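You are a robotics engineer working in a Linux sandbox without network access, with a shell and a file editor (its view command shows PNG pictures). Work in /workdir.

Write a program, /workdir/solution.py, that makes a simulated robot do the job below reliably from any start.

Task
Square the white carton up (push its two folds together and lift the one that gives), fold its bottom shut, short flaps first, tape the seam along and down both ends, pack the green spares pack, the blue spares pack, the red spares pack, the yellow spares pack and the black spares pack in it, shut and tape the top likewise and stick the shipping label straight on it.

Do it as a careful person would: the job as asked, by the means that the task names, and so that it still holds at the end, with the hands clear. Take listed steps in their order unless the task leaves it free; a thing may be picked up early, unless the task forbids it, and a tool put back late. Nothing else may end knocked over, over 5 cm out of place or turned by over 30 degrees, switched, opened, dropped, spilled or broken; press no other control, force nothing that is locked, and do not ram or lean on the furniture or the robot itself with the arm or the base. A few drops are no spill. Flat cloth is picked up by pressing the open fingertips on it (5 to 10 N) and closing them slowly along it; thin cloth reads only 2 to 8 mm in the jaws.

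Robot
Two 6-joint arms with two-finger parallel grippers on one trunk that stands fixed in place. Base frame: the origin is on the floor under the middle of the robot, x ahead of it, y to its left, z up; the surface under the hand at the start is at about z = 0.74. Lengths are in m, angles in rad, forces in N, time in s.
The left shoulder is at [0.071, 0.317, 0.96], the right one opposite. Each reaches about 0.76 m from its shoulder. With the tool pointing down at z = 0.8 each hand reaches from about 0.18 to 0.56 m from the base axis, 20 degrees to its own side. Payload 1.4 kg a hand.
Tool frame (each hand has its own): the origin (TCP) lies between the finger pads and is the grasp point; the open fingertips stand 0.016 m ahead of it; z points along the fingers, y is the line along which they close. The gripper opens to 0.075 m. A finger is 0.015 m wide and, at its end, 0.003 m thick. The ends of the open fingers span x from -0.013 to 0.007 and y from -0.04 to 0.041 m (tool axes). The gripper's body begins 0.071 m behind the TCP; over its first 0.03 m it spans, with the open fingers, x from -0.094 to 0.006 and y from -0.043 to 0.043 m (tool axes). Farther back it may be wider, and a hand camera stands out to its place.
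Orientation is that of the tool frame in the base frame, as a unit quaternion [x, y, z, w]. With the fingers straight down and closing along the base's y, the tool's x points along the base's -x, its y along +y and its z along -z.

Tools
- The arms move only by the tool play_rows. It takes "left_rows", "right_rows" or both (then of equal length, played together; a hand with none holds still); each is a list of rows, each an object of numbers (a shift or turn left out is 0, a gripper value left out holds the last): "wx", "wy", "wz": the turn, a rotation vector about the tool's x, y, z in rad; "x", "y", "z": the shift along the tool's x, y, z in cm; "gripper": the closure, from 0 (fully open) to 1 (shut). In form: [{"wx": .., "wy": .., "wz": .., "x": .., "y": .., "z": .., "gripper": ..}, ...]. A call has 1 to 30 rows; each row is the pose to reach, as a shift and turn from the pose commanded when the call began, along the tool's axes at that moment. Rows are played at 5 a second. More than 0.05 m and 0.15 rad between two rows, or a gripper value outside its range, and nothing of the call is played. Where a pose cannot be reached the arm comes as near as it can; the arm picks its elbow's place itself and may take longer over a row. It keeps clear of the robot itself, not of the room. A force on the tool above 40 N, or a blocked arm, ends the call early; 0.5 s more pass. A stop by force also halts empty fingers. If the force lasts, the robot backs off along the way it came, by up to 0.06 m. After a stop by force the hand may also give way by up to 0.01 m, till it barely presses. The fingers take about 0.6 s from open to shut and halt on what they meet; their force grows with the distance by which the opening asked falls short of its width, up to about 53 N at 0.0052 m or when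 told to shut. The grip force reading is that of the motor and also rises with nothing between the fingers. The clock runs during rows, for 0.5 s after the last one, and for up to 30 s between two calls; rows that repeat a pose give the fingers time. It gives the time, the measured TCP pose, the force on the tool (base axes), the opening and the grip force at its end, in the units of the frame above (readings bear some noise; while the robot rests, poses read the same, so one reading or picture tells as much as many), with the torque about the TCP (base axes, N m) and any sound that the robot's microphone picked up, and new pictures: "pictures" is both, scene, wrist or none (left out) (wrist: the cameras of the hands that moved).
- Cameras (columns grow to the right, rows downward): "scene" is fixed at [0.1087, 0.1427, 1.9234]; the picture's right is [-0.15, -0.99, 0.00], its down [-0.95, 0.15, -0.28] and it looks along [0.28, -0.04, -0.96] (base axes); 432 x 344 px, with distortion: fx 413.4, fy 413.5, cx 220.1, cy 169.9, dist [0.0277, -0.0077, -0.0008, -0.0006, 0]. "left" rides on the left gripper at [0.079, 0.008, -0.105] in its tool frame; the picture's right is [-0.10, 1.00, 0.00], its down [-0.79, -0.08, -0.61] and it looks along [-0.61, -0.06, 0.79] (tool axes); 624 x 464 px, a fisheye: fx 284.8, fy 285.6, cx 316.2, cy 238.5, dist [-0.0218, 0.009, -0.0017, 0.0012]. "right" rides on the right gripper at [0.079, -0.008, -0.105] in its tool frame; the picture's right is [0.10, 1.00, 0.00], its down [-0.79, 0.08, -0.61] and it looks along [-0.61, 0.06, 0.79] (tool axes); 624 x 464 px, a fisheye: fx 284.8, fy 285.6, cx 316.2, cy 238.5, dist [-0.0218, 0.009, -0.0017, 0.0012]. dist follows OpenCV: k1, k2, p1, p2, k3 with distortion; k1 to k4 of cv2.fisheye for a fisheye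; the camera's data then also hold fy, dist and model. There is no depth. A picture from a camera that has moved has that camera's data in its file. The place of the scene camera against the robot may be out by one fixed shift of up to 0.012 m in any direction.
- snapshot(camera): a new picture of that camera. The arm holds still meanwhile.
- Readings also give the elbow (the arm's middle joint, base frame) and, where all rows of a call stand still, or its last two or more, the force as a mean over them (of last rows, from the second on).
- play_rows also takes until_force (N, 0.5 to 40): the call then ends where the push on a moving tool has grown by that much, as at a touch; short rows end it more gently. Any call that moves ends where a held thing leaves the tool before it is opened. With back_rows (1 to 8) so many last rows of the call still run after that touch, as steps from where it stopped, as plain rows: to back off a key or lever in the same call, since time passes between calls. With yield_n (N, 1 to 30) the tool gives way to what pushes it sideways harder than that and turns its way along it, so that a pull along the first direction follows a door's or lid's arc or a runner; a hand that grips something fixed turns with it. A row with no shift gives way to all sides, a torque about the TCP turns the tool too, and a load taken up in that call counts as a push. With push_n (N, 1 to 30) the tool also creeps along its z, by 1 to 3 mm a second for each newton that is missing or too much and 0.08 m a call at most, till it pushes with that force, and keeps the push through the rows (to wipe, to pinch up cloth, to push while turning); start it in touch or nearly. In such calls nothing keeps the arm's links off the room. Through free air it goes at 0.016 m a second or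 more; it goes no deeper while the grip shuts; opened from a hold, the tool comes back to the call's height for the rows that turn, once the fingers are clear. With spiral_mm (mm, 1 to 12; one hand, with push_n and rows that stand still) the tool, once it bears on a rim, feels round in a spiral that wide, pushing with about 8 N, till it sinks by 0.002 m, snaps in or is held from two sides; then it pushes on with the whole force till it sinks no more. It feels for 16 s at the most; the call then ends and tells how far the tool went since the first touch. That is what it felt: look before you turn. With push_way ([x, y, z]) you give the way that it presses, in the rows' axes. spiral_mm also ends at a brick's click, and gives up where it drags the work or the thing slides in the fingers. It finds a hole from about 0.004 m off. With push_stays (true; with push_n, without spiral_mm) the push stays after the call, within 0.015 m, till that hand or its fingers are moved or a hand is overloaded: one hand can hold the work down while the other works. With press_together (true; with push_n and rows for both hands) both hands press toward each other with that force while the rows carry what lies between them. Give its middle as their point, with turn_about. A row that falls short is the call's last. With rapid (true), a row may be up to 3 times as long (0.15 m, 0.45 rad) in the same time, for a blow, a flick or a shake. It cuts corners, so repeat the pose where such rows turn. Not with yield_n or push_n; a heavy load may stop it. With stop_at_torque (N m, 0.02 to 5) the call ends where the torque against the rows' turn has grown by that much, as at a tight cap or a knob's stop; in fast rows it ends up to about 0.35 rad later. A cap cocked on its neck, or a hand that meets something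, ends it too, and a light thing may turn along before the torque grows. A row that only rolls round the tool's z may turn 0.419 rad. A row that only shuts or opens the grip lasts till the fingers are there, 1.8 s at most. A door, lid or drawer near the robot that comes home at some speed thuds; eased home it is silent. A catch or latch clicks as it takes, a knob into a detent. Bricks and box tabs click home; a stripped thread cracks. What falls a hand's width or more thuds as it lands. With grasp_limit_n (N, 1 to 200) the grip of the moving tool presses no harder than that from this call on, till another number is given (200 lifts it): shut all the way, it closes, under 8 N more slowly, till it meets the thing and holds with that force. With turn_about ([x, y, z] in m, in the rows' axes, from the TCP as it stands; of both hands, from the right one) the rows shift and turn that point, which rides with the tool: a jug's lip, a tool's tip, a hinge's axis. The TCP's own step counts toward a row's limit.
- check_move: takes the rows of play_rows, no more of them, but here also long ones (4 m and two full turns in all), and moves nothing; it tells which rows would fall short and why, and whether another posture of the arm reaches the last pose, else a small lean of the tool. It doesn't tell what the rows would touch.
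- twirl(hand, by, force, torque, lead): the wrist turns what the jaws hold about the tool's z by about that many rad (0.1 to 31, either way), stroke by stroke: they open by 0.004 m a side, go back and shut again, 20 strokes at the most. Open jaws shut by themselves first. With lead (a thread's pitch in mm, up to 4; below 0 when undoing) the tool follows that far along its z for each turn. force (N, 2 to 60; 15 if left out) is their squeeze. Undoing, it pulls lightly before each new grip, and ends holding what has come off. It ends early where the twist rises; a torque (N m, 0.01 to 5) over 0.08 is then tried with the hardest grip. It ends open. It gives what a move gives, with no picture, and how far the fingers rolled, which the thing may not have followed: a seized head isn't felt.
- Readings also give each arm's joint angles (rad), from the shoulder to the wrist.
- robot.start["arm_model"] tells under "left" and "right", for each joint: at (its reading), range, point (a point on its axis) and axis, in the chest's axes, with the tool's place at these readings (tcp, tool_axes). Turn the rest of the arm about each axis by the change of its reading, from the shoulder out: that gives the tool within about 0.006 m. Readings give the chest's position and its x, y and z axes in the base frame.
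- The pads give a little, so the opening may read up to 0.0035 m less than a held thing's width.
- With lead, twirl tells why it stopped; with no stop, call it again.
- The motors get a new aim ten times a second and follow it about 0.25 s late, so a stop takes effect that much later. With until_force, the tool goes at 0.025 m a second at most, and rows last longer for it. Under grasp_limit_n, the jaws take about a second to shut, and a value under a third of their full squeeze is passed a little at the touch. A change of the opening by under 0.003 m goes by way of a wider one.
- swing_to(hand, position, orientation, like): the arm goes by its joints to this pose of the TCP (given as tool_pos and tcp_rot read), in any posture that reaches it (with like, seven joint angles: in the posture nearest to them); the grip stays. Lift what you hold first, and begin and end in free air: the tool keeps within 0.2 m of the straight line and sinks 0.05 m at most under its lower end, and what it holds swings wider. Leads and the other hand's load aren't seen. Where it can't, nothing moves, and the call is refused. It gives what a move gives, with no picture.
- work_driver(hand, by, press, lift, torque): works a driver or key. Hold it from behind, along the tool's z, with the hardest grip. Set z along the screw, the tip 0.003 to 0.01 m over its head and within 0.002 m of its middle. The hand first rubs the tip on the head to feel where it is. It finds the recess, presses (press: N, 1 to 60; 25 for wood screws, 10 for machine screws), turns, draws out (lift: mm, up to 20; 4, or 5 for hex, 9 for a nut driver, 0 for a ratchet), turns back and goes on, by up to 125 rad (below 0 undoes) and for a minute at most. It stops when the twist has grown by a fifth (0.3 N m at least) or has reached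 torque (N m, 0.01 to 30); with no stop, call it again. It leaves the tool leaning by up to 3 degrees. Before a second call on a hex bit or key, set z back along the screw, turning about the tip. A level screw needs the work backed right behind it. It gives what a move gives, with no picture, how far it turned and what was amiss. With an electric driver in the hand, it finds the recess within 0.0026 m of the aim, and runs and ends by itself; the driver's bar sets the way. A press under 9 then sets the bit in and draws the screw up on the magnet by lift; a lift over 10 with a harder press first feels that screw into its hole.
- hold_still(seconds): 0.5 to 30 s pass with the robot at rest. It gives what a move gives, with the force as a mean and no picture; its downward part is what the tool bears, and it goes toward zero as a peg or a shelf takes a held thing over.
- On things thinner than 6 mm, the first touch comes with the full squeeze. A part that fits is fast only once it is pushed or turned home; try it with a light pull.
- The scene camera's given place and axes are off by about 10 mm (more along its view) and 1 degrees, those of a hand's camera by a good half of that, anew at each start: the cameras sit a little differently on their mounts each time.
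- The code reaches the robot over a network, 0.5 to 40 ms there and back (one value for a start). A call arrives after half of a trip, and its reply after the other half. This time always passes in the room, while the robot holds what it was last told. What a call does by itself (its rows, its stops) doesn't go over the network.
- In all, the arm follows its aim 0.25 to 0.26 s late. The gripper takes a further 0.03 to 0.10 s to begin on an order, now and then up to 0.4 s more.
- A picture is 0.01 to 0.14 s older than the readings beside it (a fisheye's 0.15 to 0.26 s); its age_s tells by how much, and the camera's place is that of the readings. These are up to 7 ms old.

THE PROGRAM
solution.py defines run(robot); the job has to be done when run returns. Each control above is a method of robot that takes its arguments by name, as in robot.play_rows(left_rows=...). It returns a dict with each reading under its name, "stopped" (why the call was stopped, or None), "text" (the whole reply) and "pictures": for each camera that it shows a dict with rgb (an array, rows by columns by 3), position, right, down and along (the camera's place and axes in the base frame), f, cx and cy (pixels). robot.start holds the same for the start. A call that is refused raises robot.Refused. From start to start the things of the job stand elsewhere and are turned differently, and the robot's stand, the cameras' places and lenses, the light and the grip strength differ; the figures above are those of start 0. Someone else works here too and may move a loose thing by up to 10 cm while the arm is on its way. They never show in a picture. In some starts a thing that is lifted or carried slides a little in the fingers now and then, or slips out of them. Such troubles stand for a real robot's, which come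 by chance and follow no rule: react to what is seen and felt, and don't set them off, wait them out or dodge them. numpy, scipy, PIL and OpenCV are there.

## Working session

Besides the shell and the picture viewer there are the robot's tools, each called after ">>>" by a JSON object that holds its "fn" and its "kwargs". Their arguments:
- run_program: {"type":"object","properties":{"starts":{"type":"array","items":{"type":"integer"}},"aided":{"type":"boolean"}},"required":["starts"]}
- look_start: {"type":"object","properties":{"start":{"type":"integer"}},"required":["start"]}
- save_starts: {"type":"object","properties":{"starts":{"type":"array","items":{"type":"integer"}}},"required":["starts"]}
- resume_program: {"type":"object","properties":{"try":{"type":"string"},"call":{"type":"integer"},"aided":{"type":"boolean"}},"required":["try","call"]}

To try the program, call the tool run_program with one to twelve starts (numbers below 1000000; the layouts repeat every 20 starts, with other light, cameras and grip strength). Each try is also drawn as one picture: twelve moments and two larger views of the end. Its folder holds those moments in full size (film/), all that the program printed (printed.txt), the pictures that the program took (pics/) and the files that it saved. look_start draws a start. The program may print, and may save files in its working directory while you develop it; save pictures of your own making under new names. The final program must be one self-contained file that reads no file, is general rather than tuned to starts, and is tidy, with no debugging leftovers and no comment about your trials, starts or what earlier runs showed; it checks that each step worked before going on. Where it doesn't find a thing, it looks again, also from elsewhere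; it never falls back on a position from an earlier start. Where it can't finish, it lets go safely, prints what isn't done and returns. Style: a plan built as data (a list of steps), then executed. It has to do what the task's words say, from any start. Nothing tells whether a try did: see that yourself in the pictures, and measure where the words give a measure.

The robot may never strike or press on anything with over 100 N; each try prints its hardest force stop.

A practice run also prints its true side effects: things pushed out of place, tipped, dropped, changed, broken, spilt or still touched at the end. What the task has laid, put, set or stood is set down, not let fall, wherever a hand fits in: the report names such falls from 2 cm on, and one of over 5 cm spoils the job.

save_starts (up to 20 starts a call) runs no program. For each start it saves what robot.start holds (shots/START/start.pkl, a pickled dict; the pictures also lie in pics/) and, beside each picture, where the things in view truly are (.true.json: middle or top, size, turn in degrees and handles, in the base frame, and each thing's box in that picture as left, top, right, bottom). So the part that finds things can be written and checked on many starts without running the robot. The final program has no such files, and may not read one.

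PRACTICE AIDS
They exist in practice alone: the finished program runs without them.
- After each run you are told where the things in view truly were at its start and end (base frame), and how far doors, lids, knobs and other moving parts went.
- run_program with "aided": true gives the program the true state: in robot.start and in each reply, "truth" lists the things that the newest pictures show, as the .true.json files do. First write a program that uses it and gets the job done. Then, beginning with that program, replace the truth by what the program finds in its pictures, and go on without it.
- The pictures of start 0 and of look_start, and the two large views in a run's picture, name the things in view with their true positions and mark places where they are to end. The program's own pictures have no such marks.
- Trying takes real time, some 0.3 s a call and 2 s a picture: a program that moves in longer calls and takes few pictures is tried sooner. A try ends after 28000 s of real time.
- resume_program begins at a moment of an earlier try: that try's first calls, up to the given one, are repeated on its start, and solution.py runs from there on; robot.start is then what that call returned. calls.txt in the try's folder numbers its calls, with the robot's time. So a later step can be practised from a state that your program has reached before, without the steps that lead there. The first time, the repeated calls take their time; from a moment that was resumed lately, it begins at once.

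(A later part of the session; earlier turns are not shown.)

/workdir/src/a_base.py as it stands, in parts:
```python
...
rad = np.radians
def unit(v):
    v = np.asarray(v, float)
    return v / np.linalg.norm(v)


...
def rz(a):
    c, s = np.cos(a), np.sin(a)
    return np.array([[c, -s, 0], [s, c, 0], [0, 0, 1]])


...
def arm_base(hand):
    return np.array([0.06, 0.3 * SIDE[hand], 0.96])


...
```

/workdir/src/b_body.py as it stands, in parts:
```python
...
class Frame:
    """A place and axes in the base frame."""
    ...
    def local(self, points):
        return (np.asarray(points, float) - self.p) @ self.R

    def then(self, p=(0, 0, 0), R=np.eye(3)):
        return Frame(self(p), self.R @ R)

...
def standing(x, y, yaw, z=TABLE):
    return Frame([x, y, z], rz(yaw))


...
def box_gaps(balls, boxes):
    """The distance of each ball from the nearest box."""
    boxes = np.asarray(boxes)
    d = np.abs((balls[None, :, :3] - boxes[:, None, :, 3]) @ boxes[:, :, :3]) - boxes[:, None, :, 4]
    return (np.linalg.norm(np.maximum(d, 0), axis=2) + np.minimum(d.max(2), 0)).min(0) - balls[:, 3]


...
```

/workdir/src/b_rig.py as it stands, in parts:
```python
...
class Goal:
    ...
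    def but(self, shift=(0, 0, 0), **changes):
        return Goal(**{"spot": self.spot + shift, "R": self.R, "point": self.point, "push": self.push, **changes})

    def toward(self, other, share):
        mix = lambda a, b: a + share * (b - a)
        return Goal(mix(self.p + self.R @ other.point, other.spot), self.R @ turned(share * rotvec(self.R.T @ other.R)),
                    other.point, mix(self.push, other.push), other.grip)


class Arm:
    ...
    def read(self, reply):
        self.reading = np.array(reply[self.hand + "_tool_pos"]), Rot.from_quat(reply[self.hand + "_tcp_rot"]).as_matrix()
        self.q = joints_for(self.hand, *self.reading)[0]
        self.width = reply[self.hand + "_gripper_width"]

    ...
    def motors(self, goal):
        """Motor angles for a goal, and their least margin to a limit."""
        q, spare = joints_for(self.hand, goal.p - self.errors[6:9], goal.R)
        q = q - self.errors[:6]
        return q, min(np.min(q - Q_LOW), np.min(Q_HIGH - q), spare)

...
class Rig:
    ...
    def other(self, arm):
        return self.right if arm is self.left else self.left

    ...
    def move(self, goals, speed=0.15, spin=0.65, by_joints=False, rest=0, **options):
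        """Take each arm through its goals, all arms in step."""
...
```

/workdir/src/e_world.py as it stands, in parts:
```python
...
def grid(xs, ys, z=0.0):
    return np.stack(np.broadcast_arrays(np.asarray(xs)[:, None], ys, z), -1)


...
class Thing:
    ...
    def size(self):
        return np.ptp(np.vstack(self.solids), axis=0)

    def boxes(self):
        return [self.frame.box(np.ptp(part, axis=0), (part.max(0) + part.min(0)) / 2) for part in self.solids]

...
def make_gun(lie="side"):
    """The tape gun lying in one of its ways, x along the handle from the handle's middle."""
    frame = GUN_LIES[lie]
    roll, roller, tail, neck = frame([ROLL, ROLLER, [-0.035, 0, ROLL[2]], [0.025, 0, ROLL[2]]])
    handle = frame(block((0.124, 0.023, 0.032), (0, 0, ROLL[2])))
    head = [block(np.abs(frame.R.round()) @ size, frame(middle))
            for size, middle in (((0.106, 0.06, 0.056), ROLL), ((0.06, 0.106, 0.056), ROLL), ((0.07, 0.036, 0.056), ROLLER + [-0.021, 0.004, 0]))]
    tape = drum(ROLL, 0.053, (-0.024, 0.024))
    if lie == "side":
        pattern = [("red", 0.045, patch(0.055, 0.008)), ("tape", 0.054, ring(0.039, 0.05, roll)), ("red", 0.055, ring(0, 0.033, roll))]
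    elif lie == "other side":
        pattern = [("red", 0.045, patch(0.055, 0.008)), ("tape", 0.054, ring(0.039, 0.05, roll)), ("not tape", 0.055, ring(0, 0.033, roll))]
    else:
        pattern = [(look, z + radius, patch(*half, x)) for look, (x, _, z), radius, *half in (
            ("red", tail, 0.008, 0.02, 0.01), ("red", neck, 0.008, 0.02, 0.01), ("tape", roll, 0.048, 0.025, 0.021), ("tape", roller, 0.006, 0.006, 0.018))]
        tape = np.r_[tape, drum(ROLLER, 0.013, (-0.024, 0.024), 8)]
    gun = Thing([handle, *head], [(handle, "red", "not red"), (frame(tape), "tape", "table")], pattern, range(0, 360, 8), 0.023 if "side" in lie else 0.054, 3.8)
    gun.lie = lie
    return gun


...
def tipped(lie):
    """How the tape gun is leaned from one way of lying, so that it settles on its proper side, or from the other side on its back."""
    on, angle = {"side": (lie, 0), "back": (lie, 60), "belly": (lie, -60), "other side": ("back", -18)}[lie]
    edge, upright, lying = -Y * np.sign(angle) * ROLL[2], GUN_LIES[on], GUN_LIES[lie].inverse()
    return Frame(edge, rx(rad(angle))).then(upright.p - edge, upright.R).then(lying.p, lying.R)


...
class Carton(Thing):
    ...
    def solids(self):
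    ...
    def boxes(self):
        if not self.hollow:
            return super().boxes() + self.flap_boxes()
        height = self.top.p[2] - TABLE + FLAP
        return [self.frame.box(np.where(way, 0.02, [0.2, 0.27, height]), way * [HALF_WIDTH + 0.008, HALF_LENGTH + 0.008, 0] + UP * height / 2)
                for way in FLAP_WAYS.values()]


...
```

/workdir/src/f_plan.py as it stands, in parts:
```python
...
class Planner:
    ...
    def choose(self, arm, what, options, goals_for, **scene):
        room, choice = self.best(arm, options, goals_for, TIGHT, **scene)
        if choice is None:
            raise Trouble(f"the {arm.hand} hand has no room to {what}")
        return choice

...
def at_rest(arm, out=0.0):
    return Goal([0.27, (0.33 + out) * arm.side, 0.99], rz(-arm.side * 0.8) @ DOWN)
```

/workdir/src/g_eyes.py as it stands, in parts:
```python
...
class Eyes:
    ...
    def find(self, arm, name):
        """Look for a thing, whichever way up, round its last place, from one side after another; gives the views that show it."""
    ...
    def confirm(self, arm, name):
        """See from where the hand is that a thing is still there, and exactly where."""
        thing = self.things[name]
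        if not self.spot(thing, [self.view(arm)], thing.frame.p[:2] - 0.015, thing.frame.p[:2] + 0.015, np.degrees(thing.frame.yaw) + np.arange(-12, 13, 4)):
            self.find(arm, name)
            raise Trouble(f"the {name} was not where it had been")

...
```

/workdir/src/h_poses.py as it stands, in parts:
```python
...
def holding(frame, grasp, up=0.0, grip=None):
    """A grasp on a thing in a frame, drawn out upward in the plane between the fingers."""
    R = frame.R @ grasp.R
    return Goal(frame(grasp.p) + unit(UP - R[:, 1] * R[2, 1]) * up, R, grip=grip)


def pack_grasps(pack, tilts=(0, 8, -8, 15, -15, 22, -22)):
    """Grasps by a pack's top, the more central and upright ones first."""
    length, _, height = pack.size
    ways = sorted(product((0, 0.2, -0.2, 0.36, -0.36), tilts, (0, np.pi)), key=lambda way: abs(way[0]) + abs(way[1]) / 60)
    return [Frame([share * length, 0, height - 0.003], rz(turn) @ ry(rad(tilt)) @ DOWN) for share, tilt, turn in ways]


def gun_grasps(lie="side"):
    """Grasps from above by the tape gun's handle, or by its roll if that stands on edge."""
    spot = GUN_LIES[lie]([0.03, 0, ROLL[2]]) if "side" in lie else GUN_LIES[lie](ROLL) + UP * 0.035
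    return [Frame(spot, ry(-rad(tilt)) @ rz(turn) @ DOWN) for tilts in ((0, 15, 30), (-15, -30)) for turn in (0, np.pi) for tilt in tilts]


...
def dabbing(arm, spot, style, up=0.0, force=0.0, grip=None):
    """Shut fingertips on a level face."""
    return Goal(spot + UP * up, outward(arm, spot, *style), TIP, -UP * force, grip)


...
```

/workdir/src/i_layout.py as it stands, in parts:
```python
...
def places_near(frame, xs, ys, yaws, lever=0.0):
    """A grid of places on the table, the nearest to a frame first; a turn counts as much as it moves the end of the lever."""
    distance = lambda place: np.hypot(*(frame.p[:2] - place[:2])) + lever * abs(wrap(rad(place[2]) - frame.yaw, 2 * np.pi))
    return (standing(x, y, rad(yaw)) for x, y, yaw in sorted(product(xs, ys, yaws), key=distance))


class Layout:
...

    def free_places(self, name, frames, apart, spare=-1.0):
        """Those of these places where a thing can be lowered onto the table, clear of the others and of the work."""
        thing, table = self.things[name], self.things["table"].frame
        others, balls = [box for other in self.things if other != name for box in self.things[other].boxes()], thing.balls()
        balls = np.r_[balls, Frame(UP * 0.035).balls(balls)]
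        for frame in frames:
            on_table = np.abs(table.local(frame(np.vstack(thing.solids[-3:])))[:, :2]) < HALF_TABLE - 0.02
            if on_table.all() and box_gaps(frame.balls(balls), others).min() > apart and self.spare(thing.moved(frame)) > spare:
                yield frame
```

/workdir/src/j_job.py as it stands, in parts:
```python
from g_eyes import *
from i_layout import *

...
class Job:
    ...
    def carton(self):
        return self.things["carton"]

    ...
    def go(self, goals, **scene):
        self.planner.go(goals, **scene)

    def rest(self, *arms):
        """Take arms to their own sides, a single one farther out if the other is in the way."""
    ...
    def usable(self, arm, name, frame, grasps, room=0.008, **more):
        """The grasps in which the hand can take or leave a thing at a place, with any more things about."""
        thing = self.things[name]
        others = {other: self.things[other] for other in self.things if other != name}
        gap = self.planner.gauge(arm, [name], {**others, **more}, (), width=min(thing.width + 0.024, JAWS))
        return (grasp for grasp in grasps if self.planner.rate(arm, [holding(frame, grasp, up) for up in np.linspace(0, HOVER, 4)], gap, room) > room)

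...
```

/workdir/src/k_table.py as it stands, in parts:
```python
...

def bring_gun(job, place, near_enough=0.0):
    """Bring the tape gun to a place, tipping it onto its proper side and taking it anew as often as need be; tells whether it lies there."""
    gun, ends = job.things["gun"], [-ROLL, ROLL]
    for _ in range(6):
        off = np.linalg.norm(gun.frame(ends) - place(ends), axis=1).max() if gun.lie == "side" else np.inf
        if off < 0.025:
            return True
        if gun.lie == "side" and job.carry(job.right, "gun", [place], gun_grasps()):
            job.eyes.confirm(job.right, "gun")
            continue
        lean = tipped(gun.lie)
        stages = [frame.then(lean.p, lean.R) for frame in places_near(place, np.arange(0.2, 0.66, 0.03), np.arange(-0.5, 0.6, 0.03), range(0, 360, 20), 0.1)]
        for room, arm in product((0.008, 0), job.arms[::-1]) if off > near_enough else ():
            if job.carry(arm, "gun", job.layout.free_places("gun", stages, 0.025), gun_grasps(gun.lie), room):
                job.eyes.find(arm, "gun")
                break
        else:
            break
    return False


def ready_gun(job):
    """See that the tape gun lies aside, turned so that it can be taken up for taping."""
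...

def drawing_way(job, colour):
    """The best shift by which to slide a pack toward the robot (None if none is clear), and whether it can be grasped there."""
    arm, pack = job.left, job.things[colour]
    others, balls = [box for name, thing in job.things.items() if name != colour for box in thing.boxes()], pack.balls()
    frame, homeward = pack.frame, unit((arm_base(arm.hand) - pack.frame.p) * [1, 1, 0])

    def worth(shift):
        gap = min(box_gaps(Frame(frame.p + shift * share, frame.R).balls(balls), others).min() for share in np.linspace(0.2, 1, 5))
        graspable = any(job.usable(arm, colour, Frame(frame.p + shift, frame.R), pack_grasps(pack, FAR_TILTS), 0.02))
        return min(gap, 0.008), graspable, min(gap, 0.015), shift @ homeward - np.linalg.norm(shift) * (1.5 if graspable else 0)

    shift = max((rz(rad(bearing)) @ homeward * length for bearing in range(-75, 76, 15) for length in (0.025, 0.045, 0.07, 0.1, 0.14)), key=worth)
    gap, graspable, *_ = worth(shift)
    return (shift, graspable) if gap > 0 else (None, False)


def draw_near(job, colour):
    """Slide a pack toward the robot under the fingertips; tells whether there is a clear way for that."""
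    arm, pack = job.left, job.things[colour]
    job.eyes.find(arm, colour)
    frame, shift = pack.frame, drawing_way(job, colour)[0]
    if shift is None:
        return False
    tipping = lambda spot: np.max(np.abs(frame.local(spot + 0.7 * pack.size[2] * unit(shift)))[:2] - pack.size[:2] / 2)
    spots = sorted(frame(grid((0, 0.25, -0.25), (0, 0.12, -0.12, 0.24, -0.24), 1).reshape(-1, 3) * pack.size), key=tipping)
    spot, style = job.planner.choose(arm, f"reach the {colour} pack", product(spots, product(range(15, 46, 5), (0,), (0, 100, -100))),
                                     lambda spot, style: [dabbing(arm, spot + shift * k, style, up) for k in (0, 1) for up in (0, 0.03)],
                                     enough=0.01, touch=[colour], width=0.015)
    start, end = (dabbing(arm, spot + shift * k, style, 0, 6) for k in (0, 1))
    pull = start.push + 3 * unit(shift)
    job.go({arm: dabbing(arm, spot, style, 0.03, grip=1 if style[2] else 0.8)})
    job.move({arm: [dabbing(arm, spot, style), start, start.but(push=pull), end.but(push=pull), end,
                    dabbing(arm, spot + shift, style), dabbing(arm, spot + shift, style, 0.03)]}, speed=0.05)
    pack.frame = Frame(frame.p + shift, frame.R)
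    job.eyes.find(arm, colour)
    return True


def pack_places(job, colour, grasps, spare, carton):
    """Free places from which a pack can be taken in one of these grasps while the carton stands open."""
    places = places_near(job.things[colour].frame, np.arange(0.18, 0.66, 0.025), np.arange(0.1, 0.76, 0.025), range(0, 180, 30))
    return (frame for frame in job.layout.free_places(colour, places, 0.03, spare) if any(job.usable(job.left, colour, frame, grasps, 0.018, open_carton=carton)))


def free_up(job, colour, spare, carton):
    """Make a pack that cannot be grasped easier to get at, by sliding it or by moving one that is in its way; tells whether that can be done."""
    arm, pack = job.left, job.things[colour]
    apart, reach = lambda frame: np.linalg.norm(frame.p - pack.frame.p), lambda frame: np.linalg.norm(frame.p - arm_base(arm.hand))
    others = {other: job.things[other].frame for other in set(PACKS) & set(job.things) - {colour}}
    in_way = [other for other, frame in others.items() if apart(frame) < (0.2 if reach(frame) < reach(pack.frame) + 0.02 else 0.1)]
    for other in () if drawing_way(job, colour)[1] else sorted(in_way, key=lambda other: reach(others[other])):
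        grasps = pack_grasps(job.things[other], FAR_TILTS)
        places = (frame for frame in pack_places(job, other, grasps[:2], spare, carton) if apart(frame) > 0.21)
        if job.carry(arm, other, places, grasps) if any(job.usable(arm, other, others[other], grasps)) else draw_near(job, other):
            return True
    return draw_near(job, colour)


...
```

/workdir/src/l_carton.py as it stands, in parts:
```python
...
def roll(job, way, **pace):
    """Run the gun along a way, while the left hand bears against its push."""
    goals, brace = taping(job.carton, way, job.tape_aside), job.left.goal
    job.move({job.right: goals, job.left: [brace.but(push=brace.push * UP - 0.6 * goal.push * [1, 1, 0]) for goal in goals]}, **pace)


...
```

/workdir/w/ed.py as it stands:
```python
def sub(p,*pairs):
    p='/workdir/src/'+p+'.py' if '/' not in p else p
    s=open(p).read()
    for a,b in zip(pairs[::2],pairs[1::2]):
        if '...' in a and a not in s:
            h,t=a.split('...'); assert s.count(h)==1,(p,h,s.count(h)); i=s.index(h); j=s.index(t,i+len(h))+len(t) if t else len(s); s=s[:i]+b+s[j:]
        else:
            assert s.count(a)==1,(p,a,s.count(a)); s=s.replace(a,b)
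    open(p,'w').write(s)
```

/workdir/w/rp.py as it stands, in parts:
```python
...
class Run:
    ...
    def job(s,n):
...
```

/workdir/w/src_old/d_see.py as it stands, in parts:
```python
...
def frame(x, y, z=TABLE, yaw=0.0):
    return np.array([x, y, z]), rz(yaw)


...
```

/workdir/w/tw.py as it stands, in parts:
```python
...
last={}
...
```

```bash
cd /workdir/w; sed -n 1,60p ../src/e_world.py; sed -n '/^def tipped/,/^def make_gun/p' ../src/e_world.py;  sed -n '/^def make_feeder/,/^def make_sheet/p' ../src/e_world.py; cat ../src/dev2.py
```

```text
from b_body import *

HALF_WIDTH, HALF_LENGTH, HALF_DEPTH, FLAP, SKIN = 0.087, 0.122, 0.0505, 0.085, 0.002
HALF_TUBE = HALF_DEPTH + FLAP
SHORT_HINGE, FLOOR = -0.0035, 0.009
LEFT_FOLD, RIGHT_FOLD = 0.1178, -0.286
PACKS = {"green": (0.09, 0.052, 0.04), "blue": (0.085, 0.05, 0.032), "red": (0.075, 0.045, 0.026),
         "yellow": (0.062, 0.04, 0.03), "black": (0.06, 0.036, 0.024)}
LABEL = (0.114, 0.076, 0.0)
FEEDER_TOP = 0.075
ROLL, ROLLER, TAPE_WIDTH = np.array([0.13, 0.027, 0.029]), np.array([0.232, -0.03, 0.029]), 0.048
GUN_LIES = {"side": Frame([0, 0, 0]), "other side": Frame([0, 0, 2 * ROLL[2]], rx(np.pi)),
            "back": Frame([0, -ROLL[2], 0.032], ry(rad(-20.5)) @ rx(-np.pi / 2)), "belly": Frame([0, ROLL[2], 0.018], ry(rad(-6.3)) @ rx(np.pi / 2))}
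HALF_TABLE = np.array([0.35, 0.625])


def block(size, middle=(0, 0, 0)):
    """The eight corners of a box."""
    return (np.indices((2, 2, 2)).reshape(3, -1).T - 0.5) * size + middle


def resting(size, x=0.0, y=0.0):
    return block(size, (x, y, size[2] / 2))


def corners_of(box, margin=0.0):
    return Frame(box[:, 3], box[:, :3])(block(2 * (box[:, 4] + margin)))


def drum(middle, radius, heights, count=20):
    return np.array([middle + rz(a) @ [radius, 0, z] for a in np.arange(count) * 2 * np.pi / count for z in heights])


def grid(xs, ys, z=0.0):
    return np.stack(np.broadcast_arrays(np.asarray(xs)[:, None], ys, z), -1)


def patch(half_x, half_y, x=0.0, y=0.0, rim=1.0):
    """Points that fill a rectangle, or a band this wide along the inside of its rim."""
    points = grid(*(np.linspace(-half, half, 1 + int(half / 0.001)) for half in (half_x, half_y))).reshape(-1, 3)
    return points[(np.abs(points[:, :2]) > [half_x - rim, half_y - rim]).any(1)] + [x, y, 0]


def ring(inner, outer, middle):
    points = patch(outer, outer)
    return points[np.abs(2 * np.linalg.norm(points, axis=1) - inner - outer) <= outer - inner] + middle * [1, 1, 0]


class Thing:
    """Something that stands on the table.

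    solids are the corners of the boxes that it fills; outlines are (corners, look inside, look outside) of convex parts
    whose edges show in pictures; pattern is (look, height, points) for what shows from above, at one of its yaws (degrees).
    A thing that gets carried has a width in the jaws, and a weight that acts at its middle.
    """

    def __init__(self, solids, outlines=(), pattern=(), yaws=(), width=0.0, weight=0.0, frame=None):
        self.solids, self.outlines, self.pattern, self.yaws = solids, outlines, pattern, yaws
        self.width, self.weight, self.frame = width, weight, frame

def tipped(lie):
    """How the tape gun is leaned from one way of lying, so that it settles on its proper side, or from the other side on its back."""
    on, angle = {"side": (lie, 0), "back": (lie, 60), "belly": (lie, -60), "other side": ("back", -18)}[lie]
    edge, upright, lying = -Y * np.sign(angle) * ROLL[2], GUN_LIES[on], GUN_LIES[lie].inverse()
    return Frame(edge, rx(rad(angle))).then(upright.p - edge, upright.R).then(lying.p, lying.R)


UNSEEN = Thing([resting((1.0, 2.0, 0.08), 0.6), resting((0.5, 2.0, 0.3), 0.8), block((2.0, 0.2, 2.0), (0.5, -0.57, 0))], frame=standing(0, 0, 0))
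FLAP_WAYS = {"far": X, "near": -X, "left": Y, "right": -Y}
FLAT_SECTION = [(LEFT_FOLD, 0), (LEFT_FOLD, 0.0078), (-0.05, 0.0137), (RIGHT_FOLD, 0.0137), (RIGHT_FOLD, 0.006), (-0.12, 0)]
SECTION = [(a * (HALF_WIDTH + notch), b * (HALF_LENGTH - notch)) for a, b, notch in product((1, -1), (1, -1), (SKIN, -SKIN))]


class Carton(Thing):
    """The carton; its frame lies on the table under its body's middle, y along its long side.

    Its stance is flat, tube (lying, both ends open), on flaps (bottom up), on side (bottom shut) or upright; slant is
    the angle between its walls; flaps holds the angles, in degrees, of the flaps that are uppermost.
    """

    def __init__(self, frame, stance="flat", slant=90, shut=0):
        self.frame, self.stance, self.slant = frame, stance, 2 if stance == "flat" else slant
        self.flaps = dict.fromkeys(FLAP_WAYS, shut) if stance in ("on flaps", "upright") else {}
        self.hollow = False

    def but(self, **changes):
        other = deepcopy(self)
        vars(other).update(changes)
        return other

    def off(self, other):
        """How far its ends are from those of another."""
        ends = [Y * HALF_LENGTH, -Y * HALF_LENGTH]
        return np.linalg.norm(self.frame(ends) - other.frame(ends), axis=1).max()

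    @property
    def solids(self):
        if self.stance == "flat":
            return [np.array([[x, y, z] for x in (-HALF_TUBE, HALF_TUBE) for y, z in FLAT_SECTION])]
        if self.stance in ("tube", "on side"):
            ends = -HALF_TUBE, HALF_TUBE if self.stance == "tube" else HALF_DEPTH + SKIN
            wall = rx(rad(90 - self.slant))[:, 2]
            return [np.array([[x, y, 0] + wall * (z + HALF_WIDTH + SKIN) for x in ends for z, y in SECTION])]
        return [np.array([self.skew[:, 0] * x + [0, y, z] for x, y in SECTION for z in (0, self.top.p[2] - TABLE + SKIN)])]

    @property
    def skew(self):
        """How the end walls of the standing carton are turned out of square."""
        return rz(rad(self.slant - 90))

    @property
    def outlines(self):
        looks = ("card", "not card") if self.stance == "flat" else ("wall", "table")
        return [(np.vstack(self.solids + [self.frame.local(flap) for flap in self.raised()]), *looks)]

    @property
    def middle(self):
        return self.frame.then(UP * {"on flaps": HALF_TUBE + 0.0005, "upright": HALF_DEPTH + SKIN}.get(self.stance, HALF_WIDTH + SKIN))

    @property
    def top(self):
        """A frame between the hinges of the upper long flaps."""
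        return self.middle.then(UP * HALF_DEPTH)

    def flap_boxes(self):
        boxes = []
        for name, angle in self.flaps.items():
            way = FLAP_WAYS[name]
            out, half = (HALF_WIDTH, HALF_LENGTH) if way[0] else (HALF_LENGTH, HALF_WIDTH)
            place, facing = (self.skew @ way * out, way) if way[0] else (way * out + UP * SHORT_HINGE, self.skew @ way)
            hinge = self.top.then(place, axes(UP, facing) @ ry(-rad(angle)))
            boxes.append(hinge.box((2 * SKIN, 2 * half - 0.01, FLAP), UP * FLAP / 2))
        return boxes

    def raised(self):
        """The corners of the flaps that stand straight up."""
        return [corners_of(box) for box, angle in zip(self.flap_boxes(), self.flaps.values()) if angle == 0]

    def boxes(self):
        if not self.hollow:
            return super().boxes() + self.flap_boxes()
        height = self.top.p[2] - TABLE + FLAP
        return [self.frame.box(np.where(way, 0.02, [0.2, 0.27, height]), way * [HALF_WIDTH + 0.008, HALF_LENGTH + 0.008, 0] + UP * height / 2)
                for way in FLAP_WAYS.values()]


FLAT_MIDDLE = (LEFT_FOLD + RIGHT_FOLD) / 2
FLAT_PATTERN = [("card", 0.01, patch(0.133, 0.2, rim=0.04)), ("not card", 0.0, patch(0.16, 0.227, rim=0.022))]
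def make_feeder():
    """The label feeder, x along the offered label from that label's middle and away from its free end."""
    label = block(LABEL, (0, 0, FEEDER_TOP))
    return Thing([resting((0.118, 0.12, FEEDER_TOP), 0.027), label], [(label, "card", "not card")],
                 [("pale", FEEDER_TOP, patch(0.055, 0.036, rim=0.006)), ("black", FEEDER_TOP, patch(0.008, 0.05, 0.07)),
                  ("black", FEEDER_TOP, np.r_[patch(0.04, 0.006, 0.02, 0.048), patch(0.04, 0.006, 0.02, -0.048)]),
                  ("pale", FEEDER_TOP, patch(0.008, 0.034, -0.046))], range(-72, 73, 6))


def make_sheet():
"""development runner: runs steps of PLAN with logging, checkpoints for resume"""
from n_run import *
from dev import Spy,sys,time,pickle,glob,os,traceback
import copy as cp, g_eyes, b_rig, io
def key(r): return np.r_[r['clock']*.0002,r['left_tool_pos'],r['right_tool_pos'],r['left_gripper_width'],r['right_gripper_width']]
def freeze(job):
    r,l,v=job.rig.robot,job.rig.last,job.__dict__.pop('first_views',None); job.rig.robot=job.rig.last=None
    b=pickle.dumps(job); job.rig.robot,job.rig.last,job.first_views=r,l,v; return b
def diff(f,p,yaw,per=360): return '(%+.0f %+.0f %+.1f)'%(*(1000*(f.p[:2]-np.array(p)[:2])),wrap(np.degrees(f.yaw)-yaw,per))
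LOG=io.StringIO()
def log(*a): print(*a,file=LOG)
def where(): return next((f'{f.name}:{f.lineno}' for f in traceback.extract_stack()[::-1] if os.path.basename(f.filename)[:2] in('k_','l_','m_','j_') and f.name not in('move','go')),'')
def instrument(S):
    if hasattr(Rig,'_play'): return
    Rig._play,Eyes._misfit,search0,fit0=Rig.play,Eyes.misfit,g_eyes.search,g_eyes.fit
    def play(g,paths,**k):
        try: g._play(paths,**k)
        finally:
            r=g.last; log(f'#{g.robot.n} t={r["clock"]:.0f} {where()}',*[f'{a.hand[0].upper()} e{((a.where(a.goal.point)-a.goal.spot)*1000).round().astype(int)} F{np.round(r[a.hand+"_contact_force"]).astype(int)} w{a.width*1000:.1f} m{a.margin(a.goal):.2f}' for a in paths],r.get('heard',''),r['stopped'] or '')
    def misfit(e,v,c,*a): m=e._misfit(v,c,*a); log(f'   #{e.rig.robot.n} misfit {m:.3f}',c.stance,c.slant,c.frame.p[:2],'%.1f'%np.degrees(c.frame.yaw)); return m
    def search(*a): r=search0(*a); log('   search %.2f'%r[0],a[1][0][0]); return r
    def fit(v,t,re,*a): r=fit0(v,t,re,*a); LOG.write(f'   fit {r} {len(v)}'+'\n'*(re is CLOSE or len(v)>5)); return r
    taped0=Eyes.taped
    def taped(*a): r=taped0(*a); log('   taped %.2f'%r); return r
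    Eyes.taped=taped; ro0=Eyes.roller_offset
    def ro(*a): r=ro0(*a); log('   roller',r and round(r*1000,1)); return r
    Eyes.roller_offset=ro
    Rig.play,Eyes.misfit,g_eyes.search,g_eyes.fit=play,misfit,search,fit
def state(S,job):
    T=S.T; o=''
    for n,t in job.things.items():
        if n in PACKS and n in T: o+=n[:3]+diff(t.frame,T[n]['centre'],T[n]['yaw'],180)
        if n=='gun' and 'handles' in T.get('red tape gun',{}): o+=' gun'+diff(t.frame,T['red tape gun']['handles'][0],T['red tape gun']['yaw'])
        if n=='feeder' and 'shipping label' in T: o+=' lab'+diff(t.frame,T['shipping label']['centre'],T['shipping label']['yaw']+90)
        if n=='carton' and t.stance in('on flaps','upright') and 'inside' in T: o+=' box'+diff(t.frame,T['inside']['top'],T['inside']['yaw']+90,180)
    return o+' '+' '.join(''.join(w[0] for w in n.split())+f"={t['now']:.0f}" for n,t in sorted(T.items()) if 'now' in t and t['n']>=S.n-3)
def upgrade(job):
    job.__dict__.setdefault('label_hold',None); job.__dict__.setdefault('blocked',[]); job.stowed=job.stowed if isinstance(job.stowed,dict) else dict(zip(PACKS,job.stowed)); t=job.things.get('table')
    if t and abs(t.centre[1]+.1)<1e-6: job.things['table']=make_table(); job.things['table'].frame=t.frame.then([*HALF_TABLE,0])
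    [a.__dict__.setdefault('refused',[]) for a in job.arms]
    job.__dict__.setdefault('tape_runs',[]); job.fallen=set(job.fallen); g=job.things.get('gun')
    if g: g.__dict__.setdefault('lie','side'); job.__dict__.setdefault('gun_place',g.frame)
    return job
def runner(until=99,extra=None,attempts=1,skip=(),before=None):
    def run(robot):
        S=Spy(robot); S.say=log; instrument(S); marks=[]; first=0
        if robot.start.get('clock',0)>0:
            best=(9,None)
            for f in sorted(glob.glob('/workdir/runs/*/job.pkl'))[-40:]:
                for k,*a in pickle.load(open(f,'rb')):
                    d=np.abs(k-key(robot.start)).max()
                    if d<=best[0]: best=(d,a)
            if best[0]>.003: print('NO MATCH',best[0])
            first,b,S.n,T=best[1]; job=upgrade(pickle.loads(b)); S.T={**T,**S.T}; job.rig.robot=S; [a.__dict__.setdefault('astray',False) for a in job.arms]; job.rig.note(robot.start)
            if 'carton' in job.things and job.carton.stance=='flat': job.carton.slant=2
            job.eyes.__dict__.setdefault('doubted',None); job.__dict__.setdefault('fallen',{}); job.__dict__.setdefault('stowed',[])
            first=[s[0] for s in PLAN].index(first)+1
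        else: job=Job(S); job.rig.last=robot.start
        try:
            if before: before(S,job)
            for i,(what,action,*args) in list(enumerate(PLAN))[first:until]:
                if i in skip: continue
                for k in range(attempts):
                    job.retrying=k>0
                    try: action(job,*args); break
                    except Trouble as e:
                        if k==attempts-1: raise
                        print('TROUBLE',S.n,i,e); log('TROUBLE',e); any(attempt(job,recover) for _ in range(4))
                marks.append((key(job.rig.last),what,freeze(job),S.n,dict(S.T)))
                log(f'== {i} {what}',state(S,job)); print(S.n,end=' ')
            if extra: extra(S,job)
        except Exception: print('\n',[f'{f.name}:{f.lineno}' for f in traceback.extract_tb(sys.exc_info()[2])][1:],repr(sys.exc_info()[1])[:200])
        finally:
            pickle.dump(marks,open('job.pkl','wb')); pickle.dump(S.log,open('log.pkl','wb')); open('trace.txt','w').write(LOG.getvalue()); print('t',job.rig.last['clock'],'real',round(time.time()-S.t0))
    return run
```

```bash
cd /workdir/w; sed -n '60,95p' ../src/e_world.py; cat > t1.py <<'E'
from rp import *
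R=Run('111_start115'); j=R.job(300); g=j.things['gun']; print('place',j.gun_place.p,np.degrees(j.gun_place.yaw),'home',j.gun_home.p,np.degrees(j.gun_home.yaw),'feeder',j.things['feeder'].frame.p)
for a in j.arms: a.goal=at_rest(a)
j.carton.flaps.update(far=55,near=55)
for lie,f in (('back',standing(0.578,-0.185,rad(-90))),('other side',standing(0.583,-0.368,rad(164)))):
  g=j.things['gun']=make_gun(lie); g.frame=f
  lean=tipped(g.lie)
  stages = [frame.then(lean.p, lean.R) for frame in places_near(j.gun_place, np.arange(0.2, 0.66, 0.03), np.arange(-0.5, 0.6, 0.03), range(0, 360, 20), 0.1)]
  free=list(j.layout.free_places('gun',stages,0.025)); print(lie,len(free))
  for arm in j.arms:
    G=list(j.usable(arm,'gun',g.frame,gun_grasps(g.lie),0)); print(arm.hand,len(G),[round(arm.motors(holding(g.frame,x))[1],2) for x in gun_grasps(g.lie)], sum(any(j.usable(arm,'gun',f,G)) for f in free))
E
time python t1.py; grep -A14 '^#495' ../runs/111_start115/trace.txt | cut -c1-150
```

```text
    @property
    def centre(self):
        return np.vstack(self.solids).mean(0)

    @property
    def size(self):
        return np.ptp(np.vstack(self.solids), axis=0)

    def boxes(self):
        return [self.frame.box(np.ptp(part, axis=0), (part.max(0) + part.min(0)) / 2) for part in self.solids]

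    def balls(self):
        """Balls, in its own axes, that outline it."""
        balls = []
        for part in self.solids:
            radius = np.clip(np.ptp(part, axis=0).min() / 2, 0.002, 0.016)
            steps = [np.linspace(a + radius, b - radius, 1 + int((b - a) / 0.033)) for a, b in zip(part.min(0), part.max(0))]
            balls += [[*middle, radius] for middle in product(*steps)]
        return np.array(balls)

    def moved(self, frame):
        return Thing(self.solids, self.outlines, frame=frame)


def make_pack(colour, face="label"):
    """A spares pack with its label, its base or a side up."""
    length, width, height = size = np.take(PACKS[colour], (0, 2, 1) if face == "side" else (0, 1, 2))
    return Thing([resting(size)], [(resting(size), "not table", "table")],
                 [(colour, height, patch(length / 2, width / 2, rim=0.005)),
                  ("pale" if face == "label" else colour, height, patch(length / 2 - 0.008, width / 2 - 0.008)),
                  ("table", height / 2, patch(length / 2 + 0.025, width / 2 + 0.025, rim=0.012))], range(0, 180, 8), width, 0.7)


def make_gun(lie="side"):
    """The tape gun lying in one of its ways, x along the handle from the handle's middle."""
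place [ 0.265 -0.21   0.74 ] -59.99999999999999 home [ 0.373 -0.176  0.74 ] 1.8092597830776187 feeder [ 0.693 -0.19   0.74 ]
back 720
left 0 [np.float64(-3.86), np.float64(-3.16), np.float64(-2.49), np.float64(-2.9), np.float64(-2.29), np.float64(-1.76), np.float64(-4.57), np.float64(-5.25), np.float64(-3.59), np.float64(-4.32)] 0
right 0 [np.float64(0.03), np.float64(0.05), np.float64(0.03), np.float64(0.05), np.float64(0.01), np.float64(-0.07), np.float64(-0.05), np.float64(-0.14), np.float64(0.04), np.float64(-0.05)] 0
other side 1048
left 0 [np.float64(-3.06), np.float64(-3.8), np.float64(-4.59), np.float64(-4.09), np.float64(-4.87), np.float64(-5.63), np.float64(-2.41), np.float64(-1.88), np.float64(-3.33), np.float64(-2.63)] 0
right 2 [np.float64(-0.92), np.float64(-0.94), np.float64(-0.97), np.float64(-0.08), np.float64(-0.67), np.float64(-1.26), np.float64(-0.91), np.float64(-0.91), np.float64(0.47), np.float64(0.95)] 24
#495 t=888 bring_gun:73 R e[ 2  1 -2] F[-3 -2  0] w74.7 m0.35  
   search 0.43 red
   search 0.65 red
   fit [26.] 1
   search 0.92 red
   fit [29.] 1
   search 0.90 red
   fit [45.] 1
#499 t=898 locate:124 L e[-1 -2 -2] F[-2 -1  1] w74.5 m0.39 R e[-2  2 -2] F[ 2 -2 -1] w74.7 m0.27  
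   fit [152.] 2   #502 misfit 0.000 on flaps 90 [ 0.446 -0.012] 13.0
#503 t=902 clamp:109 L e[-7 -2 -7] F[ 2  0 -1] w59.5 m0.23 R e[1 4 4] F[-4  0  0] w59.7 m0.60  
   #506 misfit 0.000 on flaps 90 [ 0.446 -0.012] 13.0
#507 t=905 clamp:111 L e[ 1 -1 -1] F[-5 11  1] w59.5 m0.16 R e[-2 -1 -1] F[ 1 -9 -2] w59.7 m0.53  
#508 t=906 slide:161 L e[-3 -8  4] F[-8 19  2] w59.5 m0.08 R e[ 1 -2 -2] F[ -1 -15   0] w59.7 m0.62  
#509 t=908 unclamp:116 L e[1 0 3] F[ 2 -2 -3] w59.5 m0.14 R e[-1  3  2] F[-4  0  1] w59.7 m0.69  
real	0m9.037s
user	0m9.202s
sys	0m0.036s
```

```bash
cd /workdir/w; cat > e1.py <<'E'
from ed import sub
import re
s=open('/workdir/src/k_table.py').read()
a=s.index('def drawing_way'); b=s.index('def pack_places')
s=s[:a]+s[b:]
new='''def drawing_way(job, arm, name):
    """The best shift by which to slide a thing toward the robot (None if none is clear), and whether it can be grasped there."""
    thing = job.things[name]
    others, balls = [box for other in job.things if other != name for box in job.things[other].boxes()], thing.balls()
    frame, homeward = thing.frame, unit((arm_base(arm.hand) - thing.frame.p) * [1, 1, 0])
    grasps = pack_grasps(thing, FAR_TILTS) if name in PACKS else gun_grasps(thing.lie)

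    def worth(shift):
        end = Frame(frame.p + shift, frame.R)
        gap = min(box_gaps(frame.toward(end, share).balls(balls), others).min() for share in np.linspace(0.2, 1, 5)) * job.layout.on_table(thing, end)
        graspable = any(job.usable(arm, name, end, grasps, 0.02))
        return min(gap, 0.008), graspable, min(gap, 0.015), shift @ homeward - np.linalg.norm(shift) * (1.5 if graspable else 0)

    shift = max((rz(rad(bearing)) @ homeward * length for bearing in range(-75, 76, 15) for length in (0.025, 0.045, 0.07, 0.1, 0.14)), key=worth)
    gap, graspable, *_ = worth(shift)
    return (shift, graspable) if gap > 0 else (None, False)


def draw_near(job, arm, name):
    """Slide a pack or the tape gun toward the robot under the fingertips; tells whether there is a clear way for that."""
    thing = job.things[name]
    job.eyes.find(arm, name)
    frame, shift = thing.frame, drawing_way(job, arm, name)[0]
    if shift is None:
        return False
    if name in PACKS:
        tipping = lambda spot: np.max(np.abs(frame.local(spot + 0.7 * thing.size[2] * unit(shift)))[:2] - thing.size[:2] / 2)
        spots = sorted(frame(grid((0, 0.25, -0.25), (0, 0.12, -0.12, 0.24, -0.24), 1).reshape(-1, 3) * thing.size), key=tipping)
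    else:
        spots = [frame([*GUN_LIES[thing.lie](ROLL)[:2], thing.height])]
    spot, style = job.planner.choose(arm, f"reach the {name}", product(spots, product(range(15, 46, 5), (0,), (0, 100, -100))),
                                     lambda spot, style: [dabbing(arm, spot + shift * k, style, up) for k in (0, 1) for up in (0, 0.03)],
                                     enough=0.01, touch=[name], width=0.015)
    start, end = (dabbing(arm, spot + shift * k, style, 0, 6) for k in (0, 1))
    pull = start.push + 0.45 * (6 + thing.weight) * unit(shift)
    job.go({arm: dabbing(arm, spot, style, 0.03, grip=1 if style[2] else 0.8)})
    job.move({arm: [dabbing(arm, spot, style), start, start.but(push=pull), end.but(push=pull), end,
                    dabbing(arm, spot + shift, style), dabbing(arm, spot + shift, style, 0.03)]}, speed=0.05)
    thing.frame = Frame(frame.p + shift, frame.R)
    job.eyes.find(arm, name)
    return True


'''
a=s.index('def bring_gun'); s=s[:a]+new+s[a:]
open('/workdir/src/k_table.py','w').write(s)
sub('k_table','drawing_way(job, colour)[1]','drawing_way(job, arm, colour)[1]','draw_near(job, other)','draw_near(job, arm, other)','draw_near(job, colour)','draw_near(job, arm, colour)',
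'''        lean = tipped(gun.lie)
        stages''','''        if off < near_enough:
            break
        lean = tipped(gun.lie)
        stages''',
'''job.arms[::-1]) if off > near_enough else ():''','''job.arms[::-1]):''',
'''        else:
            break
    return False
''','''        else:
            arm = job.left if gun.frame(gun.centre)[1] > 0.1 else job.right
            job.rest(job.rig.other(arm))
            if not draw_near(job, arm, "gun"):
                break
    return False
''','for _ in range(6):\n        off','for _ in range(7):\n        off')
sub('e_world','    gun.lie = lie\n','    gun.lie, gun.height = lie, roll[2] + (0.027 if "side" in lie else 0.053)\n')
sub('i_layout','''    def free_places(''','''    def on_table(self, thing, frame):
        return np.all(np.abs(self.things["table"].frame.local(frame(np.vstack(thing.solids[-3:])))[:, :2]) < HALF_TABLE - 0.02)

    def free_places(''','''        thing, table = self.things[name], self.things["table"].frame
''','''        thing = self.things[name]
''','''            on_table = np.abs(table.local(frame(np.vstack(thing.solids[-3:])))[:, :2]) < HALF_TABLE - 0.02
            if on_table.all() and''','''            if self.on_table(thing, frame) and''')
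sub('dev2',"    if g: g.__dict__.setdefault('lie','side');","    job.__dict__.setdefault('gun_doubted',False)\n    if g: g.__dict__.setdefault('lie','side'); g.__dict__.setdefault('height',.056);")
E
python e1.py; cat ../src/b_rig.py; python tw.py 111_start115 112 126 zzz | cut -c1-190; python tw.py 111_start116 192 204 zzz | cut -c1-190; python tw.py 110_start111 155 164 zzz | cut -c1-190;  python tw.py 111_start116 328 340 zzz | cut -c1-220
```

```text
from a_base import *

STIFFNESS = np.array([250.0, 250.0, 250.0, 12.0, 12.0, 10.0])
STICTION = rad([0.08, 0.2, 0.2, 0.45, 0.55, 0.45])
NOTHING = np.zeros((0, 4))
JAWS = 0.075


def opening(closure):
    return JAWS * (1 - closure)


def closure_for(width):
    return float(np.clip(1 - width / JAWS, 0, 1))


class Trouble(Exception):
    """A step did not come out as it should."""


class Goal:
    """A tool pose, given by where a point of the tool is to be, with the push it gives there and the closure."""

    def __init__(self, spot, R, point=(0, 0, 0), push=(0, 0, 0), grip=None):
        self.spot, self.R, self.grip = np.array(spot, float), R, grip
        self.point, self.push = np.array(point, float), np.array(push, float)
        self.p = self.spot - R @ self.point

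    def but(self, shift=(0, 0, 0), **changes):
        return Goal(**{"spot": self.spot + shift, "R": self.R, "point": self.point, "push": self.push, **changes})

    def toward(self, other, share):
        mix = lambda a, b: a + share * (b - a)
        return Goal(mix(self.p + self.R @ other.point, other.spot), self.R @ turned(share * rotvec(self.R.T @ other.R)),
                    other.point, mix(self.push, other.push), other.grip)


class Arm:
    """One arm: how its readings are off, what it carries, what it was last told and in what postures it came too near the body."""

    def __init__(self, hand, reply):
        self.hand, self.side = hand, SIDE[hand]
        self.errors = np.zeros(15)
        self.load, self.burden = None, NOTHING
        self.drag = np.zeros(6)
        self.read(reply)
        self.told, self.astray, self.refused = None, True, []
        self.aim = self.q
        self.goal = Goal(*self.pose())
        camera, (p, R) = reply["pictures"][hand], self.reading
        self.eye = R.T @ (camera["position"] - p), R.T @ axes(camera["along"], camera["right"])

    def read(self, reply):
        self.reading = np.array(reply[self.hand + "_tool_pos"]), Rot.from_quat(reply[self.hand + "_tcp_rot"]).as_matrix()
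        self.q = joints_for(self.hand, *self.reading)[0]
        self.width = reply[self.hand + "_gripper_width"]

    def pose(self, q=None, errors=None):
        """Where the tool truly is at these motor angles."""
        errors = self.errors if errors is None else errors
        P, R = arm_points(self.hand, (self.q if q is None else q) + errors[:6])
        return P[4] + errors[6:9], R

    def camera(self, q, errors=None):
        errors = self.errors if errors is None else errors
        p, R = self.pose(q, errors)
        return p + R @ (self.eye[0] + errors[9:12]), R @ self.eye[1] @ turned(errors[12:])

    def where(self, point=TIP):
        p, R = self.pose()
        return p + R @ point

    def motors(self, goal):
        """Motor angles for a goal, and their least margin to a limit."""
        q, spare = joints_for(self.hand, goal.p - self.errors[6:9], goal.R)
        q = q - self.errors[:6]
        return q, min(np.min(q - Q_LOW), np.min(Q_HIGH - q), spare)

    def margin(self, goal):
        return self.motors(goal)[1]

    def strain(self, q, goal):
        """How far the joints give under the load and a goal's push."""
        torque = joint_torques(self.hand, q + self.errors[:6], goal.point, goal.push)
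        if self.load:
            torque = torque + joint_torques(self.hand, q + self.errors[:6], self.load[1], UP * self.load[0])
        return torque / STIFFNESS

    def order(self, goal):
        """The pose to ask for, so that the soft joints come to rest at the goal."""
        q, margin = self.motors(goal)
        if margin < -0.06:
            raise Trouble(f"the {self.hand} hand does not reach {goal.spot.round(3)}")
        self.drag = np.clip(self.drag + 3 * (q - self.aim), -STICTION, STICTION)
        self.aim = q
        P, R = arm_points(self.hand, np.clip(q + self.strain(q, goal) + self.drag, Q_LOW - 0.01, Q_HIGH + 0.01))
        return P[4], R


def subdivided(start, steps):
    """These steps (a pose for each arm), with more in between where one is too long for a row."""
    rows = []
    for before, now in zip([start] + steps, steps):
        n = int(1 + max(max(np.linalg.norm(now[arm].p - before[arm].p) / 0.049, np.linalg.norm(rotvec(before[arm].R.T @ now[arm].R)) / 0.147) for arm in now))
        rows += [{arm: before[arm].toward(now[arm], (i + 1) / n) for arm in now} for i in range(n)]
    return rows


class Rig:
    """Both arms, moved by goals in the base frame."""

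    def __init__(self, robot):
        self.robot, self.last, self.settled = robot, robot.start, True
        self.left, self.right = self.arms = [Arm(hand, robot.start) for hand in SIDE]

    def other(self, arm):
        return self.right if arm is self.left else self.left

    def note(self, reply):
        """Take in a reply; gives the row at which card merely slid out from between the fingers, which is no trouble."""
        self.last, self.settled = reply, False
        why = reply["stopped"] or "".join(re.findall(r"the arm would meet [^;]*", reply["text"])[:1])
        for arm in self.arms:
            arm.read(reply)
            short = f"{arm.hand} hand out of reach" in reply["text"]
            arm.astray |= bool(why) or short
            arm.refused += [arm.q] * (short and "body" in why)
        slip = re.search(r"(\d*) \((\w+) hand\): the held thing left", why)
        if slip and not getattr(self, slip[2]).load:
            return max(int(slip[1] or 1), 1)
        if why:
            for arm in self.arms:
                arm.told, arm.aim, arm.goal = None, arm.q, Goal(*arm.pose())
            raise Trouble("the move was stopped: " + why)

    def regain(self, arms):
        """Rows start from the pose last commanded: where that is not known, command the one last told outright, or else the present one."""
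        for arm in self.arms[::-1] * 4:
            if arm.astray and (arm.told or arm in arms):
                poses = [arm.told] * bool(arm.told) + [(arm.reading[0] + UP * 0.002, arm.reading[1])]
                arm.told, arm.astray = arm.reading, False
                for p, R in poses:
                    with suppress(self.robot.Refused):
                        self.note(self.robot.swing_to(hand=arm.hand, position=p.tolist(), orientation=Rot.from_matrix(R).as_quat().tolist()))
                        arm.told = p, R
                        break

    def between(self, arm, a, b, share, by_joints):
        goal = a.toward(b, share)
        if by_joints and share < 1:
            qa, qb = arm.motors(a)[0], arm.motors(b)[0]
            p, R = arm.pose(qa + share * (qb - qa))
            goal = Goal(p + R @ goal.point, R, goal.point, goal.push, goal.grip)
        return goal

    def move(self, goals, speed=0.15, spin=0.65, by_joints=False, rest=0, **options):
        """Take each arm through its goals, all arms in step."""
        goals = {arm: [arm.goal] + (g if isinstance(g, list) else [g]) for arm, g in goals.items()}
        paths = {arm: [] for arm in goals}
        for k in range(1, max(map(len, goals.values()))):
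            legs = {arm: (g[min(k - 1, len(g) - 1)], g[min(k, len(g) - 1)]) for arm, g in goals.items()}
            seconds = 0.2
            for arm, leg in legs.items():
                probe = [self.between(arm, *leg, share, by_joints) for share in np.linspace(0, 1, 7 if by_joints else 2)]
                for a, b in zip(probe, probe[1:]):
                    seconds = max(seconds, (len(probe) - 1) * max(np.linalg.norm(b.p - a.p) / speed, np.linalg.norm(rotvec(a.R.T @ b.R)) / spin))
            n = int(np.ceil(5 * seconds - 1e-6))
            for arm, leg in legs.items():
                paths[arm] += [self.between(arm, *leg, (i + 1) / n, by_joints) for i in range(n)]
        self.play({arm: path + path[-1:] * rest for arm, path in paths.items()}, **options)

    def play(self, paths, **options):
        """Play goals as rows."""
        self.regain(paths)
        steps = [{arm: Goal(*arm.order(goal), grip=goal.grip) for arm, goal in zip(paths, goals)} for goals in zip(*paths.values())]
        steps = subdivided({arm: Goal(*arm.told) for arm in paths}, steps)
        while steps:
            rows = {arm.hand + "_rows": [] for arm in paths}
            count = 0
            for step in steps[:30]:
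                turns = {arm: rotvec(arm.told[1].T @ step[arm].R) for arm in paths}
                if max(map(np.linalg.norm, turns.values())) > 2.6:
                    break
                count += 1
                for arm, goal in step.items():
                    values = [*(100 * arm.told[1].T @ (goal.p - arm.told[0])), *turns[arm]] + [goal.grip] * (goal.grip is not None)
                    rows[arm.hand + "_rows"].append(dict(zip(("x", "y", "z", "wx", "wy", "wz", "gripper"), map(float, values))))
            count = self.note(self.robot.play_rows(**rows, **options)) or count
            for arm, goal in steps[count - 1].items():
                arm.told = goal.p, goal.R
            self.regain(paths)
            steps = subdivided({arm: Goal(*arm.told) for arm in paths}, steps[count:])
        for arm, path in paths.items():
            arm.goal = path[-1].but()

    def wait(self, seconds):
        self.note(self.robot.hold_still(seconds=seconds))
        self.settled = True

    def settle(self):
        if not self.settled:
            self.wait(0.5)

    def grip(self, closure, *arms, **options):
        self.play({arm: [arm.goal.but(grip=closure)] for arm in arms}, **options)
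112 snapshot | in=[0.367, 0.299, 0.828] -2
113 230 square_up:86 L e[1 0 1] F[-5 -4 1] w0.0 m0.13 R e[-1 1 1] F[-4 -1 2] w45.5 m0.83  |
117 234 back_up:22 L e[-1 2 -2] F[0 0 12] w0.0 m0.24 R e[-1 -1 0] F[-3 -2 3] w45.5 m0.86  |
118 235 back_up:26 L e[-2 0 0] F[5 4 4] w0.0 m0.24  |
119 236 square_up:88 R e[-1 0 -1] F[-2 -1 1] w21.5 m0.86  |
120 240 squeeze:33 L e[0 7 -5] F[-4 3 1] w0.0 m0.12 R e[0 -1 1] F[-4 -11 3] w24.0 m0.62  | in=[0.366, 0.316, 0.836] -3
121 244 squeeze:33 L e[0 0 0] F[-4 1 1] w0.0 m0.49 R e[0 0 0] F[-1 -8 2] w23.0 m0.82 stopped in row 16 (left hand): the force on the tool passed its limit | in=[0.377, 0.226, 0.84] -3
122 swing_to | in=[0.377, 0.227, 0.84] -3
123 swing_to | in=[0.377, 0.227, 0.841] -3
124 247 let_go:126 L e[0 -2 3] F[-1 0 2] w7.7 m0.49 R e[0 -2 0] F[-2 -1 1] w31.0 m0.82  | in=[0.376, 0.215, 0.84] -3
125 250 let_go:127 L e[0 0 -1] F[1 0 -1] w8.0 m0.23 R e[0 1 -1] F[1 1 -3] w30.7 m0.59  | in=[0.379, 0.22, 0.828] -3
126 252 rest:36 L e[-1 -1 -1] F[1 0 1] w8.0 m0.15 R e[-1 4 0] F[1 1 1] w30.7 m0.17  |
192 snapshot | in=[0.437, 0.144, 0.828] 20
193 373 square_up:86 L e[0 0 0] F[-2 0 2] w0.0 m0.91 R e[0 -1 2] F[-7 0 1] w45.4 m0.36  |
197 376 back_up:22 L e[-3 3 -5] F[-4 0 11] w0.0 m0.91 R e[-2 -1 1] F[-2 0 3] w45.4 m0.46  |
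198 377 back_up:26 L e[-3 1 -1] F[-1 1 4] w0.0 m0.91  |
199 378 square_up:88 R e[-2 0 1] F[-3 0 2] w21.4 m0.46  | in=[0.436, 0.146, 0.828] 20
200 383 squeeze:33 L e[0 8 -6] F[-5 6 3] w0.0 m0.81 R e[3 -2 1] F[4 -8 3] w26.7 m0.48  | in=[0.434, 0.17, 0.84] 19
201 385 squeeze:33 L e[0 0 0] F[3 6 5] w0.0 m0.90 R e[0 0 0] F[-3 -7 3] w25.2 m0.65 stopped in row 11 (left hand): the force on the tool passed its limit  | in=[0.414, 0.155, 0.842] 8
202 swing_to | in=[0.415, 0.157, 0.844] 8
204 388 let_go:126 L e[1 -2 3] F[-4 -1 2] w7.8 m0.90 R e[1 -2 -1] F[-5 -3 -1] w33.4 m0.65  | in=[0.416, 0.142, 0.842] 8
155 play_rows | in=[0.343, 0.016, 0.828] 14
156 275 pry_open:62 L e[-1 -1 0] F[0 1 2] w0.0 m0.75 R e[0 1 -1] F[-6 0 -1] w0.0 m0.61  |
160 278 back_up:22 L e[-5 5 -5] F[0 0 10] w0.0 m0.73 R e[-3 0 0] F[-4 -1 2] w0.0 m0.76  |
161 279 back_up:26 L e[-6 2 -2] F[-3 4 8] w0.0 m0.73  |
162 280 squeeze:33 L e[0 0 0] F[0 0 0] w0.0 m0.73 R e[0 0 0] F[-3 -1 1] w0.0 m0.76 stopped in row 3 (left hand): the force on the tool passed its limit at | in=[0.346, 0.007, 0.829] 14
328 631 tape_seam:341 L e[1 0 0] F[6 -2 1] w75.0 m0.27 rip  | in=[0.453, -0.091, 0.921] -3
329 635 stand_by:274 L e[-2 2 -1] F[3 1 2] w0.0 m0.68  |
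330 play_rows | in=[0.451, -0.091, 0.921] -3
331 644 tape_seam:343 R e[4 9 -1] F[-1 -6 3] w21.8 m0.43  |
332 651 tape_seam:344 L e[0 1 0] F[-3 4 0] w0.0 m0.43  |
333 653 tape_seam:345 L e[-1 6 -3] F[-2 4 24] w0.0 m0.55  | in=[0.454, -0.091, 0.921] -3
334 656 roll:280 R e[0 0 0] F[-2 -9 -4] w21.8 m0.32 L e[0 0 0] F[-2 4 24] w0.0 m0.56 rip  | in=[0.455, -0.092, 0.921] -3
336 658 let_go:126 L e[3 -5 8] F[0 1 13] w7.8 m0.56  | in=[0.457, -0.092, 0.921] -3
337 660 let_go:127 L e[1 -1 -1] F[0 0 -1] w8.0 m0.56  | in=[0.454, -0.089, 0.921] -3
338 666 rest:36 L e[1 1 1] F[2 0 2] w8.0 m0.19  |
```

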